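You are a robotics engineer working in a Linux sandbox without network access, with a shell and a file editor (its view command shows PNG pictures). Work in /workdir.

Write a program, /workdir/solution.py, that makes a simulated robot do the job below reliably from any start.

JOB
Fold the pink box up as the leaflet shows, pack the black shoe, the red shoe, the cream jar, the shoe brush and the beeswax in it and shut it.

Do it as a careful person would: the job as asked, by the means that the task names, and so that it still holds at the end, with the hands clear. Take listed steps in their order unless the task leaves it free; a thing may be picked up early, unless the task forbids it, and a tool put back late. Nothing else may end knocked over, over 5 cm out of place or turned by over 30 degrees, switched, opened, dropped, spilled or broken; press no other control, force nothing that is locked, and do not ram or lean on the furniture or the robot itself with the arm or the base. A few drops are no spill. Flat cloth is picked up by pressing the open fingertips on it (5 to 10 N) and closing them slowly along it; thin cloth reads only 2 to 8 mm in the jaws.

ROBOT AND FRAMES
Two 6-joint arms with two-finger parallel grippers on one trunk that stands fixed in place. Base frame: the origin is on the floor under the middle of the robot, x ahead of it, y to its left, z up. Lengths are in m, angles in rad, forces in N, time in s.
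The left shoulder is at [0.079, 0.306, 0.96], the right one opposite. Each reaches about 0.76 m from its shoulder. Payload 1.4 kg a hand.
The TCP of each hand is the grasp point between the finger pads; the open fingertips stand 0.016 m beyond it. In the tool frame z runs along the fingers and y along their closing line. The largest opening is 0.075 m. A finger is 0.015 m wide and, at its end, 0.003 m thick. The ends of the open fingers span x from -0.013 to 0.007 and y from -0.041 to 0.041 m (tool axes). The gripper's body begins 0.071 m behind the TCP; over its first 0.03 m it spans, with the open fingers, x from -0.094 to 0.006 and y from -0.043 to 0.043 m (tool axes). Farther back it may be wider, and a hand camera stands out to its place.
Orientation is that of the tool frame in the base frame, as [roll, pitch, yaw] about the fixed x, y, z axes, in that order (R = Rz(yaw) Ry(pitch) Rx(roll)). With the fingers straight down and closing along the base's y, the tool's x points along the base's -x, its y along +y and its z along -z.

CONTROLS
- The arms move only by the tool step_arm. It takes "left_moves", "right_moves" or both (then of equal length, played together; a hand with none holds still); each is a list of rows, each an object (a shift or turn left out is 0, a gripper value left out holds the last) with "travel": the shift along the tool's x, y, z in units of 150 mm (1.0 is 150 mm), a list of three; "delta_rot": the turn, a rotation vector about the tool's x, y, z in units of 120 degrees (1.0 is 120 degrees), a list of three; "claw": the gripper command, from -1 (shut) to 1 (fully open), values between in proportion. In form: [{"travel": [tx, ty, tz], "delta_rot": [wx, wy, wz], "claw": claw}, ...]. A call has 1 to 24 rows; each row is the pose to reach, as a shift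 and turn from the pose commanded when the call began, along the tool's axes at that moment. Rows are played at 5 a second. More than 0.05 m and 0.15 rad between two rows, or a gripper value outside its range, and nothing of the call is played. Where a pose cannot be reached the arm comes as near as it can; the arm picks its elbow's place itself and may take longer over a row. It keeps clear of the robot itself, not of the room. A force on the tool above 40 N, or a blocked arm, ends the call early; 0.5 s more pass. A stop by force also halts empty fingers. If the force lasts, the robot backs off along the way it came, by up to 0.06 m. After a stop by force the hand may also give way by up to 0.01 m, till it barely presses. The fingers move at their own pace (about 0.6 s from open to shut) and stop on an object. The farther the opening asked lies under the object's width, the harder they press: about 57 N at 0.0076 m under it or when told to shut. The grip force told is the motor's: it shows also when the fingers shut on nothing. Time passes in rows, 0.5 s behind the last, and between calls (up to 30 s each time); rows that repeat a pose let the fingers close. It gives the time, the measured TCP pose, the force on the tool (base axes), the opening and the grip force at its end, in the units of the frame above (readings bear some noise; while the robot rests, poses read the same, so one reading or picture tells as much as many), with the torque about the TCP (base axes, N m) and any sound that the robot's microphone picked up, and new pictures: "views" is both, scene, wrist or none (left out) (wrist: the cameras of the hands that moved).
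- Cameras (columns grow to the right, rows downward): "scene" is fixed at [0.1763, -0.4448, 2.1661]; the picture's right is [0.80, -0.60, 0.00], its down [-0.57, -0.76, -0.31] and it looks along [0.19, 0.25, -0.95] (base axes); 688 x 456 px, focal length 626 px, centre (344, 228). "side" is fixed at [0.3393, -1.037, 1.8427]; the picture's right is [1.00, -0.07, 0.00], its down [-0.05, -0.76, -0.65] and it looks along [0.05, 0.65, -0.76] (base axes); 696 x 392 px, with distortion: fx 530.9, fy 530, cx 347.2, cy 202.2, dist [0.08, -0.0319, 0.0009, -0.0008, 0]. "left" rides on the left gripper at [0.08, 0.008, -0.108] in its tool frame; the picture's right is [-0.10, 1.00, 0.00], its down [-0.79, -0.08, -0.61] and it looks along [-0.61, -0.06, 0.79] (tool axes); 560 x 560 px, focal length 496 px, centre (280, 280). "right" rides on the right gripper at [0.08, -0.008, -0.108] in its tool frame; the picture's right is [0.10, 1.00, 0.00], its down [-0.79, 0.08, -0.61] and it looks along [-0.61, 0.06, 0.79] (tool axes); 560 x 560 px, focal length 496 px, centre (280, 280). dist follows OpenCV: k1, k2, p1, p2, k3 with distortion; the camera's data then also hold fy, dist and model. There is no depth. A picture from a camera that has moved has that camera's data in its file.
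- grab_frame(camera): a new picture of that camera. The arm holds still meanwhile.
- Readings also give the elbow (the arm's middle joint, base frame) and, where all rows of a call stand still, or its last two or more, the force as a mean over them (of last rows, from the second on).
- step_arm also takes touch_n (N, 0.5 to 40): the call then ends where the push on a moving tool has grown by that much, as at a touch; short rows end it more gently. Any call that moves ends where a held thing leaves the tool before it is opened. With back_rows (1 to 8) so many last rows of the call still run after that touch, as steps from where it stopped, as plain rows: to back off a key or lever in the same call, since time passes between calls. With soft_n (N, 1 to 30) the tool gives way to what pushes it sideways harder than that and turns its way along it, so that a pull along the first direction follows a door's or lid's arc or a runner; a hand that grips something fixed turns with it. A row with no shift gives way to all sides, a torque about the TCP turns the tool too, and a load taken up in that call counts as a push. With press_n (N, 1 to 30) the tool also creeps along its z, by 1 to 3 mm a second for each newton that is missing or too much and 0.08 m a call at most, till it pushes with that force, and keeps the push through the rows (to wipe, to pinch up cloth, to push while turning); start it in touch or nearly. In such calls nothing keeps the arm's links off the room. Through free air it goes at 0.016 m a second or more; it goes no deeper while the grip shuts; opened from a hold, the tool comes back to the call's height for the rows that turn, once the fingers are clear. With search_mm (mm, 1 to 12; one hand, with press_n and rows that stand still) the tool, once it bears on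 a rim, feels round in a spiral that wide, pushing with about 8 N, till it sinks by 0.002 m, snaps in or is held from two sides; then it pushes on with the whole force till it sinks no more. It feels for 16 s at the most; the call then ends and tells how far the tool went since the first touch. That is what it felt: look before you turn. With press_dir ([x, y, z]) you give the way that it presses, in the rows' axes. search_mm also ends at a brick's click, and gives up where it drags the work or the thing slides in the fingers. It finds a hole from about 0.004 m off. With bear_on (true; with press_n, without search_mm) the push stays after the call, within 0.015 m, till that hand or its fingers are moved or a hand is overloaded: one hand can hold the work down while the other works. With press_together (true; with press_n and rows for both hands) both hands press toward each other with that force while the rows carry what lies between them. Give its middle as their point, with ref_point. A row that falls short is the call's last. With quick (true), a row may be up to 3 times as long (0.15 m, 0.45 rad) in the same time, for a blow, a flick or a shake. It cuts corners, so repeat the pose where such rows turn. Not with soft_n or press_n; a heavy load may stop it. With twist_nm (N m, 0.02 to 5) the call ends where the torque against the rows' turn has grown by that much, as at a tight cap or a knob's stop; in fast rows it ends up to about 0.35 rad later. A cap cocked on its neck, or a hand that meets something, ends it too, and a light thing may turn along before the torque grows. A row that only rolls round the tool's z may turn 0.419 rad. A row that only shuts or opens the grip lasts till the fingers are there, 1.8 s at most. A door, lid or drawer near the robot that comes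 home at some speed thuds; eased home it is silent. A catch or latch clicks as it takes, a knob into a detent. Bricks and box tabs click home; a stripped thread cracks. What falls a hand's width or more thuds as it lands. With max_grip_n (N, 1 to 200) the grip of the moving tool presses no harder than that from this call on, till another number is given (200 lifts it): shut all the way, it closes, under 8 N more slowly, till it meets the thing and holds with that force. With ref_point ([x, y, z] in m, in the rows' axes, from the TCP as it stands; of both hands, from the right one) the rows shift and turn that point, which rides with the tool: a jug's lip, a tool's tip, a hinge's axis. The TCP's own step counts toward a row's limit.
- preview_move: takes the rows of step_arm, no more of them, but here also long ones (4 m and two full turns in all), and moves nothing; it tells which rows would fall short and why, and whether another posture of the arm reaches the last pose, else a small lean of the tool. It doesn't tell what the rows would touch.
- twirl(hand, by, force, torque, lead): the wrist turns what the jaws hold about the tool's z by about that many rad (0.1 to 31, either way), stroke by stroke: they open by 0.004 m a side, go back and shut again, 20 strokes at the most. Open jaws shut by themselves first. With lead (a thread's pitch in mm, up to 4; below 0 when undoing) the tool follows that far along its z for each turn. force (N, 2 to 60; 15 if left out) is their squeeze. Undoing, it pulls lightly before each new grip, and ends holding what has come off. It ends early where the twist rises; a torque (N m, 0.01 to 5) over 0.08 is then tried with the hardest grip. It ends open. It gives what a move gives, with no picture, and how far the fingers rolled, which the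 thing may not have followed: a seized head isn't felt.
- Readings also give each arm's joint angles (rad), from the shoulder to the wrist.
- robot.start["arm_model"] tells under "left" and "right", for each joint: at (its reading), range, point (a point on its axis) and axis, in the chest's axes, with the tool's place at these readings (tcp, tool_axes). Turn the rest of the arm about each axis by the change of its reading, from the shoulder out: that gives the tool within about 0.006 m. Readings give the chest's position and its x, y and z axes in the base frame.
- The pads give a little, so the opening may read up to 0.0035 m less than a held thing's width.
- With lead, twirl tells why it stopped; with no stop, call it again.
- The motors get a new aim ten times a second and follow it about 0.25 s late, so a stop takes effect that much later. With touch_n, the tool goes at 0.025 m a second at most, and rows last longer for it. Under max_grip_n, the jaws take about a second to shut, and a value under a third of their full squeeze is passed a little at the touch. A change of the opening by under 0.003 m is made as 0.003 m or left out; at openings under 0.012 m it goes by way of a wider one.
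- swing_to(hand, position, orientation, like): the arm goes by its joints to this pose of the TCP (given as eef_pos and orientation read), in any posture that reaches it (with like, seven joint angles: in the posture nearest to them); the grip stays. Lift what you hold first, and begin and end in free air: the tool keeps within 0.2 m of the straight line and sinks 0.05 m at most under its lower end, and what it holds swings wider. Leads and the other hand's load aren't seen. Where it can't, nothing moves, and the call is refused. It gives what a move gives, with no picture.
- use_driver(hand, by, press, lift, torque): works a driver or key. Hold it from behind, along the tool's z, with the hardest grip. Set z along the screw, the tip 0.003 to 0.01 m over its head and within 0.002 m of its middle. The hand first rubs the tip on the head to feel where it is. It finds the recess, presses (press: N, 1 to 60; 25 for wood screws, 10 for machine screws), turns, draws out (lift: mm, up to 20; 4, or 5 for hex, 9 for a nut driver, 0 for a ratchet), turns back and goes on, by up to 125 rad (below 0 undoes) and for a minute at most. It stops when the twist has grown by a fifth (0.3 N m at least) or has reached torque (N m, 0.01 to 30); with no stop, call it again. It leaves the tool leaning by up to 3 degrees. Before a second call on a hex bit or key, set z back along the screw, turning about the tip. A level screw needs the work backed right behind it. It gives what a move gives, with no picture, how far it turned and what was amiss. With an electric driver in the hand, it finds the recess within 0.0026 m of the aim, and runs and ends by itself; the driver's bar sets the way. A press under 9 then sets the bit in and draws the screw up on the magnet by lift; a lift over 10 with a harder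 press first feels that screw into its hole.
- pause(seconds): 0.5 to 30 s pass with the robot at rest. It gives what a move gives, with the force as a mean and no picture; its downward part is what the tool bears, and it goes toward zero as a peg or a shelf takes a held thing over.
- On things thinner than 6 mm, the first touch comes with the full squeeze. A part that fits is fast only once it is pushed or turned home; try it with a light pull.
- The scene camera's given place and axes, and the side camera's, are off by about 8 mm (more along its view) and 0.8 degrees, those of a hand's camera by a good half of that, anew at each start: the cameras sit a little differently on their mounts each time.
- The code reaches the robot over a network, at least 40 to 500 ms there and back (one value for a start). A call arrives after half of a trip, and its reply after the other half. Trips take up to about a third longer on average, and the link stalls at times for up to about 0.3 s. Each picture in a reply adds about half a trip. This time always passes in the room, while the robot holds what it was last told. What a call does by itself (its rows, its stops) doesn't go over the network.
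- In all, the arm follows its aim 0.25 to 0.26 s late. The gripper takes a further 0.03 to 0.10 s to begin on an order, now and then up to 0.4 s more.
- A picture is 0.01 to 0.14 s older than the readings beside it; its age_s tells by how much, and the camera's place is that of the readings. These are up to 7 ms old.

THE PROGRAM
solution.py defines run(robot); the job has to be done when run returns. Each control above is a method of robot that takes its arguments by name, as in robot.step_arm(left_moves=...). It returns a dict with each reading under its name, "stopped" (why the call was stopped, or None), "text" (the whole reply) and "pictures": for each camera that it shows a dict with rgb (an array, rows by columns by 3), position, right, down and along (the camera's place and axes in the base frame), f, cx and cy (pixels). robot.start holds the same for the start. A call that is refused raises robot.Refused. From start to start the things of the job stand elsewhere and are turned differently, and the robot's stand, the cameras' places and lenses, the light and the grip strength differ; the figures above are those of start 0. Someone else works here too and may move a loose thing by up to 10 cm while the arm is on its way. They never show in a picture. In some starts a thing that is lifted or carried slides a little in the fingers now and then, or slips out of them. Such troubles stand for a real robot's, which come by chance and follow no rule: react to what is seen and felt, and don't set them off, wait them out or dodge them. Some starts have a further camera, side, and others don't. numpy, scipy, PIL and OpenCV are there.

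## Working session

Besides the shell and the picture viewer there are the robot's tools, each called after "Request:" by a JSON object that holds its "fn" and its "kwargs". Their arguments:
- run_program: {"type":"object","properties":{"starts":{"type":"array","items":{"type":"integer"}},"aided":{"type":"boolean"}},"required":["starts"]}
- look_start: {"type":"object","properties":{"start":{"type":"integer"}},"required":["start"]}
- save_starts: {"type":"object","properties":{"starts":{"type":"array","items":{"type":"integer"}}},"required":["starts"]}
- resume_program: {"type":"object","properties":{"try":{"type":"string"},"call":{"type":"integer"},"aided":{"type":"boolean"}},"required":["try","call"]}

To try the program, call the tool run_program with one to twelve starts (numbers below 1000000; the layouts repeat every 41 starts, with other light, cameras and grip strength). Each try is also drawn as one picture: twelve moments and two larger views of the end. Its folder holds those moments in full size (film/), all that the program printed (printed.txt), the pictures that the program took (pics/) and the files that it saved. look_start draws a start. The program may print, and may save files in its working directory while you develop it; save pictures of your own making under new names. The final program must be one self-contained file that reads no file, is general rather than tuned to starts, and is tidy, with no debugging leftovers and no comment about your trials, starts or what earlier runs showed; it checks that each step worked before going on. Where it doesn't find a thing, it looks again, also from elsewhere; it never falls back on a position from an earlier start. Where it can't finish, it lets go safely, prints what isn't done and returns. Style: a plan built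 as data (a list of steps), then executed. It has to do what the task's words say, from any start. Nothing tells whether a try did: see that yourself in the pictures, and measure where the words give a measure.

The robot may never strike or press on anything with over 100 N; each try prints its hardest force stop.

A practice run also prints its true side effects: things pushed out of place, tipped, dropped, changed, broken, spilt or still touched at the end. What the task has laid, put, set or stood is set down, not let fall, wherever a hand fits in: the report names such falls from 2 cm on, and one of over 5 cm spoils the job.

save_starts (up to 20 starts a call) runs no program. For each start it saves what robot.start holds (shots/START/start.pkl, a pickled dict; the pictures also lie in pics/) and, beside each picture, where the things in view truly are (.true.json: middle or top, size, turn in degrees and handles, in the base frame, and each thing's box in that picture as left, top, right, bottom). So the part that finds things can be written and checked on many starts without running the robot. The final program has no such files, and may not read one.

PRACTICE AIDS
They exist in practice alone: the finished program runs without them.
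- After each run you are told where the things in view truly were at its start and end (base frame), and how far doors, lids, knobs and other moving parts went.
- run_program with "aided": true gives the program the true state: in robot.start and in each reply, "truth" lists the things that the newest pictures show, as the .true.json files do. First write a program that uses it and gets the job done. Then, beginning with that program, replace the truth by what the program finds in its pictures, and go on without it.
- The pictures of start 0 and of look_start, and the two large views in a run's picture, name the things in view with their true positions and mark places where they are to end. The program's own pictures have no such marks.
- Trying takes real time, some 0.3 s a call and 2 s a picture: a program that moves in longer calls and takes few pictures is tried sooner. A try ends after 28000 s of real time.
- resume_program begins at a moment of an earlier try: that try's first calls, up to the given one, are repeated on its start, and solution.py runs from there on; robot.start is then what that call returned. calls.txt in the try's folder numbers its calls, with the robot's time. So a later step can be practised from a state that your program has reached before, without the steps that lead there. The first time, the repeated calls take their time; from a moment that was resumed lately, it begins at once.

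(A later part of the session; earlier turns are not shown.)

```bash
cd /workdir && ls && wc -l src/*.py dev.py x2.py x5.py mk.sh
```

```text
__pycache__
dev.py
dry.py
lib0.py
lib1.py
lib2.py
log.pkl
mk.sh
mont.py
off1.py
off2.py
off3.py
off4.py
off5.py
old
pics
runs
shots
solution.py
src
start0
t0.py
tab.py
top.py
v
x1.py
x2.py
x3.py
x4.py
x5.py
  186 src/a_geom.py
   68 src/b_box.py
  175 src/c_arm.py
  238 src/d_see.py
   74 src/e_start.py
   41 dev.py
   50 x2.py
   31 x5.py
    5 mk.sh
  868 total
```

```bash
cd /workdir && cat src/a_geom.py src/b_box.py src/c_arm.py
```

```text
"""Fold the pink box from its flat blank, pack five things into it and shut it.

Lengths are in mm and poses are 4x4 matrices. Angles are in degrees, but for joint angles (rad).
"""
import cv2
import numpy as np
from scipy.ndimage import map_coordinates
from scipy.spatial.transform import Rotation

HANDS = ("left", "right")
OTHER = {"left": "right", "right": "left"}
SIDE = {"left": 1, "right": -1}
TABLE = 740.0


class Stuck(Exception):
    """A step cannot be finished."""


# ---------------------------------------------------------------- poses

def shift(x=0.0, y=0.0, z=0.0):
    pose = np.eye(4)
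    pose[:3, 3] = x, y, z
    return pose


def _about(i, j, degrees):
    pose = np.eye(4)
    pose[i, i] = pose[j, j] = cos(degrees)
    pose[j, i] = sin(degrees)
    pose[i, j] = -pose[j, i]
    return pose


def sin(degrees):
    return np.sin(np.radians(degrees))


def cos(degrees):
    return np.cos(np.radians(degrees))


def bearing(x, y):
    return np.degrees(np.arctan2(y, x))


def wrap(degrees, period=360.0):
    return (degrees + period / 2) % period - period / 2


def rx(degrees):
    return _about(1, 2, degrees)


def ry(degrees):
    return _about(2, 0, degrees)


def rz(degrees):
    return _about(0, 1, degrees)


def pose_of(axes, position):
    pose = shift(*position)
    pose[:3, :3] = axes
    return pose


def nudge(six):
    """The pose of a shift (mm) and a rotation vector (degrees)."""
    return pose_of(cv2.Rodrigues(np.radians(six[3:6]))[0], six[:3])


def inverse(pose):
    return pose_of(pose[:3, :3].T, -pose[:3, :3].T @ pose[:3, 3])


def apply(pose, points):
    return np.asarray(points, float) @ pose[:3, :3].T + pose[:3, 3]


def turn_of(pose):
    return Rotation.from_matrix(pose[:3, :3]).as_rotvec(degrees=True)


def blend(a, b, share):
    step = inverse(a) @ b
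    return a @ nudge(np.r_[step[:3, 3], turn_of(step)] * share)


def unit(vectors):
    vectors = np.asarray(vectors, float)
    return vectors / (np.linalg.norm(vectors, axis=-1, keepdims=True) + 1e-12)


# ---------------------------------------------------------------- kinematics

DOWN = ry(180)                      # fingers straight down, closing along y
TIP = 15.0                          # the fingertips' place along the tool's z
OPEN = 75.0
UPPER_ARM, FOREARM, FOREARM_DROP, WRIST = 264.0, 245.0, 60.0, 74.0
FLANGE = ry(90) @ shift(44.0, 0, 166.4)
AXES = (2, 1, 1, 1, 2, 0)
LOW = np.array([-2.58, -1.536, -1.536, -1.536, -1.536, -2.059])
HIGH = np.array([2.58, 2.059, 1.483, 1.536, 1.536, 2.059])
STIFFNESS = np.array([80e3, 80e3, 80e3, 10e3, 10e3, 10e3])      # N mm / rad
FLEX = np.array([0.5, 0.5, 1.0, 15.0, 15.0, 15.0]) * 1e-6       # rad / N mm, unseen by the motors
FRICTION = np.array([0.004, 0.0045, 0.004, 0.005, 0.005, 0.005])  # rad by which a joint trails
LINK_WEIGHTS = ((1, (0, 0, 132), 12.8), (2, (122, 0, 30), 9.8), (3, (0, 0, 0), 4.4),
                (4, (0, 0, 0), 3.9), (6, (-30, 0, -100), 7.4))


def links(hand, q):
    """The frames of the six joints and of the tool."""
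    steps = ((60, 300 * SIDE[hand], 960), (20, 0, 0), (0, 0, UPPER_ARM), (FOREARM, 0, FOREARM_DROP),
             (WRIST, 0, 0), (0, 0, 0))
    frames, frame = [], np.eye(4)
    for step, axis, angle in zip(steps, AXES, np.degrees(q)):
        frame = frame @ shift(*step) @ (rx, ry, rz)[axis](angle)
        frames.append(frame)
    return frames + [frame @ FLANGE]


def forward(hand, q):
    return links(hand, q)[6]


def solve(hand, pose):
    """Joint angles for a tool pose, and how far they lie inside the arm's limits (below 0: out of reach)."""
    wrist = pose @ inverse(FLANGE)
    x, y, z = wrist[:3, 3] - (60, 300 * SIDE[hand], 960)
    swivel = bearing(x, y)
    axes = rz(-swivel) @ wrist
    pitch, yaw = bearing(axes[0, 0], -axes[2, 0]), np.degrees(np.arcsin(np.clip(axes[1, 0], -1, 1)))
    rest = rz(-yaw) @ ry(-pitch) @ axes
    out, up = np.hypot(x, y) - 20 - WRIST * cos(pitch), z + WRIST * sin(pitch)
    span, lower = np.hypot(out, up), np.hypot(FOREARM, FOREARM_DROP)
    bend = np.degrees(np.arccos(np.clip((span ** 2 - UPPER_ARM ** 2 - lower ** 2) / (2 * UPPER_ARM * lower), -1, 1)))
    shoulder = bearing(up, out) - bearing(UPPER_ARM + lower * cos(bend), lower * sin(bend))
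    elbow = bend + bearing(FOREARM, FOREARM_DROP) - 90
    q = np.radians([swivel, shoulder, elbow, wrap(pitch - shoulder - elbow), yaw, bearing(rest[1, 1], rest[2, 1])])
    return q, min(np.minimum(q - LOW, HIGH - q).min(), (UPPER_ARM + lower - 4 - span) / 100)


def torques(frames, point, force, joints=6):
    """The joint torques with which the arm exerts a force at a point."""
    return np.array([np.cross(point - frame[:3, 3], force) @ frame[:3, axis] if i < joints else 0.0
                     for i, (frame, axis) in enumerate(zip(frames, AXES))])


def sag(hand, q):
    """How far the links bend beyond the motors under their own weight."""
    frames = links(hand, q)
    return FLEX * sum(torques(frames, apply(frames[link], centre), (0, 0, -weight), link + 1)
                      for link, centre, weight in LINK_WEIGHTS)


# The arm as balls: link, centre, radius. The jaws' balls are counted from the pad and mirrored.
JAW_BALLS = np.array([(0, 2, 9, 6), (-10, 5, -14, 12), (-38, 11, -47, 12), (0, 12, -50, 13)])
ARM_BALLS = ((6, (-92, 38, -74), 9), (6, (-92, -38, -74), 9), (6, (-42, 38, -82), 13), (6, (-42, -38, -82), 13),
             (6, (-4, 32, -79), 9), (6, (-4, -32, -79), 9), (6, (-88, 0, -74), 10), (6, (-36, 0, -110), 27),
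             (6, (-38, 0, -165), 29), (6, (15, 0, -118), 7), (6, (52, 0, -125), 9), (6, (82, 0, -127), 13),
             (3, (4, 0, 0), 46), (3, (72, 0, 68), 37), (3, (41, 0, 29), 40),
             (2, (191, 0, 58), 38), (2, (131, 0, 54), 38), (2, (70, 0, 40), 38))
RADII = np.r_[JAW_BALLS[:, 3], JAW_BALLS[:, 3], [ball[2] for ball in ARM_BALLS]]
BEAM_FRONT, BEAM_LOW, BEAM_HIGH, BEAM_END = 166.0, 782.0, 870.0, 430.0


def balls(hand, q, gap):
    frames, jaw = links(hand, q), JAW_BALLS[:, :3] + (0, gap / 2, 0)
    return np.r_[apply(frames[6], np.r_[jaw, jaw * (1, -1, 1)]),
                 [apply(frames[link], centre) for link, centre, _ in ARM_BALLS]]


def beam_clearance(centres):
    """How far an arm's balls are from the beam that carries the arms."""
    x, y, z = centres.T
    beyond = np.maximum(np.c_[x - BEAM_FRONT, abs(y) - BEAM_END, np.maximum(BEAM_LOW - z, z - BEAM_HIGH)], 0)
    return (np.linalg.norm(beyond, axis=1) - RADII).min()


def arm_clearance(centres, others):
    return (np.linalg.norm(centres[:, None] - others, axis=2) - RADII[:, None] - RADII).min()


# ---------------------------------------------------------------- the blank

CARD = 3.0


def _mirrored(half):
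    return half + [(-x, y) for x, y in reversed(half)]


def _panels():
    """name: (parent, a point of the crease, bearing away from the crease, outline), all in the flat blank."""
    panels = {
        "base": (None, None, None, _mirrored([(121.5, -70.7), (121.5, 67.4)])),
        "front wall": ("base", (0, -70.7), -90, _mirrored([(121.7, -111.8), (121.7, -70.7)])),
        "wall top": ("front wall", (0, -111.8), -90, _mirrored([(119, -118.4), (119, -111.8)])),
        "inner wall": ("wall top", (0, -118.4), -90, _mirrored([(116.1, -158.3), (119, -118.4)])),
        "back wall": ("base", (0, 67.4), 90, _mirrored([(121.7, 67.4), (121.7, 108.5)])),
        "lid": ("back wall", (0, 108.5), 90, _mirrored([(117.4, 108.5), (117.4, 236.6)])),
        "lid flap": ("lid", (0, 236.6), 90, _mirrored([(111.9, 236.6), (100.7, 269.1)])),
    }
    for end, sign in (("left", -1), ("right", 1)):
        outward = 90 - 90 * sign
        for name, parent, crease, away, outline in (
                ("side", "base", (121.5, -1.8), outward, [(121.5, -67.4), (162.6, -67.4), (162.6, 63.8), (121.5, 63.8)]),
                ("front ear", end + " side", (142.8, -67.4), -90,
                 [(124.7, -121.2), (150.9, -121.2), (160.9, -101), (160.9, -67.4), (124.7, -67.4)]),
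                ("back ear", end + " side", (142.8, 63.8), 90,
                 [(124.7, 63.8), (160.9, 63.8), (160.9, 92), (150.9, 112.2), (124.7, 112.2)]),
                ("wing", "lid", (117.4, 183.0), outward,
                 [(117.4, 114.3), (124.5, 116), (131, 120.7), (138.5, 129.2), (150.3, 149.4), (150.3, 216.9), (117.4, 229.7)]),
                ("tab", "inner wall", None, None, [(50.6, -161.2), (82.5, -161.2), (84.5, -158.3), (48.6, -158.3)])):
            panels[f"{end} {name}"] = (parent, crease and (sign * crease[0], crease[1]), away,
                                       [(sign * x, y) for x, y in outline[::sign]])
    return panels


PANELS = _panels()
HINGES = [name for name, panel in PANELS.items() if panel[1]]
CREASE = {name: shift(*PANELS[name][1], CARD / 2) @ rz(PANELS[name][2]) for name in HINGES}
UNCREASE = {name: inverse(frame) for name, frame in CREASE.items()}


def _rim(outline, spacing=4.0):
    """Points along a counter-clockwise outline at mid thickness, and the outline's direction there."""
    points, directions = [], []
    for a, b in zip(outline, outline[1:] + outline[:1]):
        a, b = np.array([*a, CARD / 2]), np.array([*b, CARD / 2])
        length = np.linalg.norm(b - a)
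        count = int(length // spacing)
        points += [a + (b - a) * (i + 0.5) / count for i in range(count)]
        directions += [(b - a) / length] * count
    return np.array(points), np.array(directions)


RIMS = {name: _rim(panel[3]) for name, panel in PANELS.items()}
SLABS = {name: np.array([(x, y, z) for x, y in panel[3] for z in (0, CARD)]) for name, panel in PANELS.items()}


def unfold(box, angles):
    """The pose that carries each panel from the flat blank to its place."""
    poses = {}
    for name, (parent, crease, _, _) in PANELS.items():
        poses[name] = poses[parent] if parent else box
        if crease:
            poses[name] = poses[name] @ CREASE[name] @ ry(-angles[name]) @ UNCREASE[name]
    return poses


# ---------------------------------------------------------------- arms

class Pose:
    """Where the tool is to be: its true pose, the jaws' opening and the force it exerts at a point of the tool."""

    def __init__(self, tool, gap=None, force=(0, 0, 0), at=(0, 0, TIP)):
        self.tool, self.gap = tool, gap
        self.force, self.at = np.array(force, float), np.array(at, float)

    def toward(self, other, share):
        gap = None if other.gap is None else self.gap + (other.gap - self.gap) * share
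        at = other.at if other.force.any() else self.at
        return Pose(blend(self.tool, other.tool, share), gap, self.force + (other.force - self.force) * share, at)


class Arm:
    """One arm, steered in true poses: its calibration, give under load and friction are made up for."""

    def __init__(self, cell, hand):
        self.cell, self.hand = cell, hand
        self.goal = Pose(self.tool(), self.gap())
        self.command = self.joints()
        self.aim = self.joints()
        self.trail = np.zeros(6)
        self.trim = np.zeros(6)

    def reading(self, name):
        return self.cell.readings[f"{self.hand}_{name}"]

    def read_pose(self):
        return pose_of(Rotation.from_euler("xyz", self.reading("orientation")).as_matrix(),
                       np.array(self.reading("eef_pos")) * 1000)

    def joints(self):
        return solve(self.hand, self.read_pose())[0]

    def gap(self):
        return self.reading("finger_gap") * 1000

    def force(self):
        return np.array(self.reading("ft_force"))

    def bent_joints(self):
        """The joint angles with the links' bend under their weight and under the force asked for."""
        q = self.joints()
        load = self.load(q, self.goal) if hasattr(self, "goal") else 0
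        return q + sag(self.hand, q) - FLEX * load

    def tool(self):
        world = self.cell.world
        return world.stand(self.hand) @ forward(self.hand, self.bent_joints() + world.offsets(self.hand))

    def load(self, q, pose):
        frames = links(self.hand, q)
        return torques(frames, apply(frames[6], pose.at), pose.force)

    def plan(self, pose):
        """The readings to expect at a pose, the command that gives them, and the margin to the arm's limits."""
        q, margin = solve(self.hand, inverse(self.cell.world.stand(self.hand)) @ pose.tool)
        load = self.load(q, pose)
        expected = q - self.cell.world.offsets(self.hand) - sag(self.hand, q) + FLEX * load
        command = expected + load / STIFFNESS
        return expected, command, min(margin, solve(self.hand, forward(self.hand, command))[1])

    def room(self, *poses, beside=None):
        """The least room (mm, or 0.01 rad of a joint) at these poses, with the other arm at the pose beside."""
        other, least = self.cell.arms[OTHER[self.hand]], np.inf
        others = [balls(other.hand, q, beside.gap) for q in other.plan(beside)[:2]] if beside else []
        for pose in poses:
            expected, command, margin = self.plan(pose)
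            least = min(least, 100 * margin)
            for i, q in enumerate((expected, command) if pose.force.any() or beside else (expected,)):
                centres = balls(self.hand, q, OPEN if pose.gap is None else pose.gap)
                least = min(least, beam_clearance(centres), arm_clearance(centres, others[i]) if beside else np.inf)
        return least

    def swing(self, pose):
        """Go by the joints to a pose in free air."""
        expected, command, margin = self.plan(pose)
        if margin < 0:
            raise Stuck(f"the {self.hand} arm cannot reach its place")
        target, sign = forward(self.hand, command), -SIDE[self.hand]
        like = [sign * command[0], command[1], 0.0, command[2] + np.pi / 2, command[3],
                np.pi / 2 - sign * command[4], sign * command[5]]
        self.cell.call("swing_to", hand=self.hand, position=(target[:3, 3] / 1000).tolist(),
                       orientation=Rotation.from_matrix(target[:3, :3]).as_euler("xyz").tolist(),
                       like=[float(angle) for angle in like])
        self.goal = Pose(pose.tool, self.goal.gap)
        self.command, self.aim = command, command
        self.trail, self.trim = np.zeros(6), np.zeros(6)
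        if pose.gap is not None and abs(pose.gap - self.goal.gap) > 0.5:
            self.move(pose)

    def rows(self, poses, step, turn):
        """Cut the way through the poses into rows that the arm can play: (pose, plain command)."""
        rows, last, last_command = [], self.goal, self.aim
        for pose in poses:
            pose = Pose(pose.tool, last.gap if pose.gap is None else pose.gap, pose.force, pose.at)
            _, command, margin = self.plan(pose)
            if margin < 0:
                raise Stuck(f"the {self.hand} arm cannot reach its place")
            way = inverse(forward(self.hand, last_command)) @ forward(self.hand, command)
            count = int(max(np.linalg.norm(way[:3, 3]) / step, np.linalg.norm(turn_of(way)) / turn)) + 1
            for i in range(1, count + 1):
                between = last.toward(pose, i / count)
                rows.append((between, self.plan(between)[1]))
            last, last_command = pose, command
        return rows

    def encode(self, rows):
        """The rows of one call of step_arm; each joint is led by as much as its friction holds it back."""
        origin, moves = inverse(forward(self.hand, self.command)), []
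        for pose, aim in rows:
            self.trail = np.clip(self.trail + 2 * (aim - self.aim), -FRICTION, FRICTION)
            self.goal, self.aim = pose, aim
            self.command = np.clip(aim + self.trail + self.trim, LOW + 0.003, HIGH - 0.003)
            way = origin @ forward(self.hand, self.command)
            moves.append({"travel": (way[:3, 3] / 150).tolist(), "delta_rot": (turn_of(way) / 120).tolist(),
                          "claw": float(np.clip(2 * pose.gap / OPEN - 1, -1, 1))})
        return moves

    def move(self, *poses, step=25.0, turn=6.0, **options):
        return self.cell.play({self: self.rows(poses, step, turn)}, **options)

    def settle(self, within=0.8):
        """Trim the command in free air till the fingertips stand where they should."""
        for _ in range(4):
            miss = inverse(self.goal.tool) @ self.tool()
            if np.linalg.norm(apply(miss, (0, 0, TIP)) - (0, 0, TIP)) < within and np.linalg.norm(turn_of(miss)) < 0.5:
                return
            error = self.plan(self.goal)[0] - self.joints()
            self.trail = np.clip(self.trail + 4 * error, -FRICTION, FRICTION)
            self.trim = np.clip(self.trim + 0.7 * error, -0.012, 0.012)
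            self.move(self.goal)

    def resume(self):
        """Take the arm's measured place as its command, after a call that ended short."""
        self.goal = Pose(np.eye(4), self.goal.gap)
        self.goal.tool = self.tool()
        self.command, self.aim = self.joints(), self.joints()
        self.trail, self.trim = np.zeros(6), np.zeros(6)


class Cell:
    """The robot, its latest readings and what is known of its surroundings."""

    def __init__(self, robot):
        self.robot, self.readings = robot, robot.start
        self.world = World()
        self.arms = {hand: Arm(self, hand) for hand in HANDS}

    def call(self, name, **arguments):
        reply = getattr(self.robot, name)(**arguments)
        if "left_eef_pos" in reply:
            self.readings = reply
        return reply

    def play(self, rows, **options):
        """Play rows for one arm or both; False if they were cut short."""
        count = max(len(way) for way in rows.values())
        for first in range(0, count, 24):
            moves = {f"{arm.hand}_moves": arm.encode((way + way[-1:] * count)[:count][first:first + 24])
                     for arm, way in rows.items()}
            reply = self.call("step_arm", **moves, **options)
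            if reply["stopped"] or "out of reach" in reply["text"]:
                for arm in rows:
                    arm.resume()
                return False
        return True

    def look(self, camera):
        picture = self.call("grab_frame", camera=camera)["pictures"][camera]
        return View(camera, picture, self.arms.get(camera))
```

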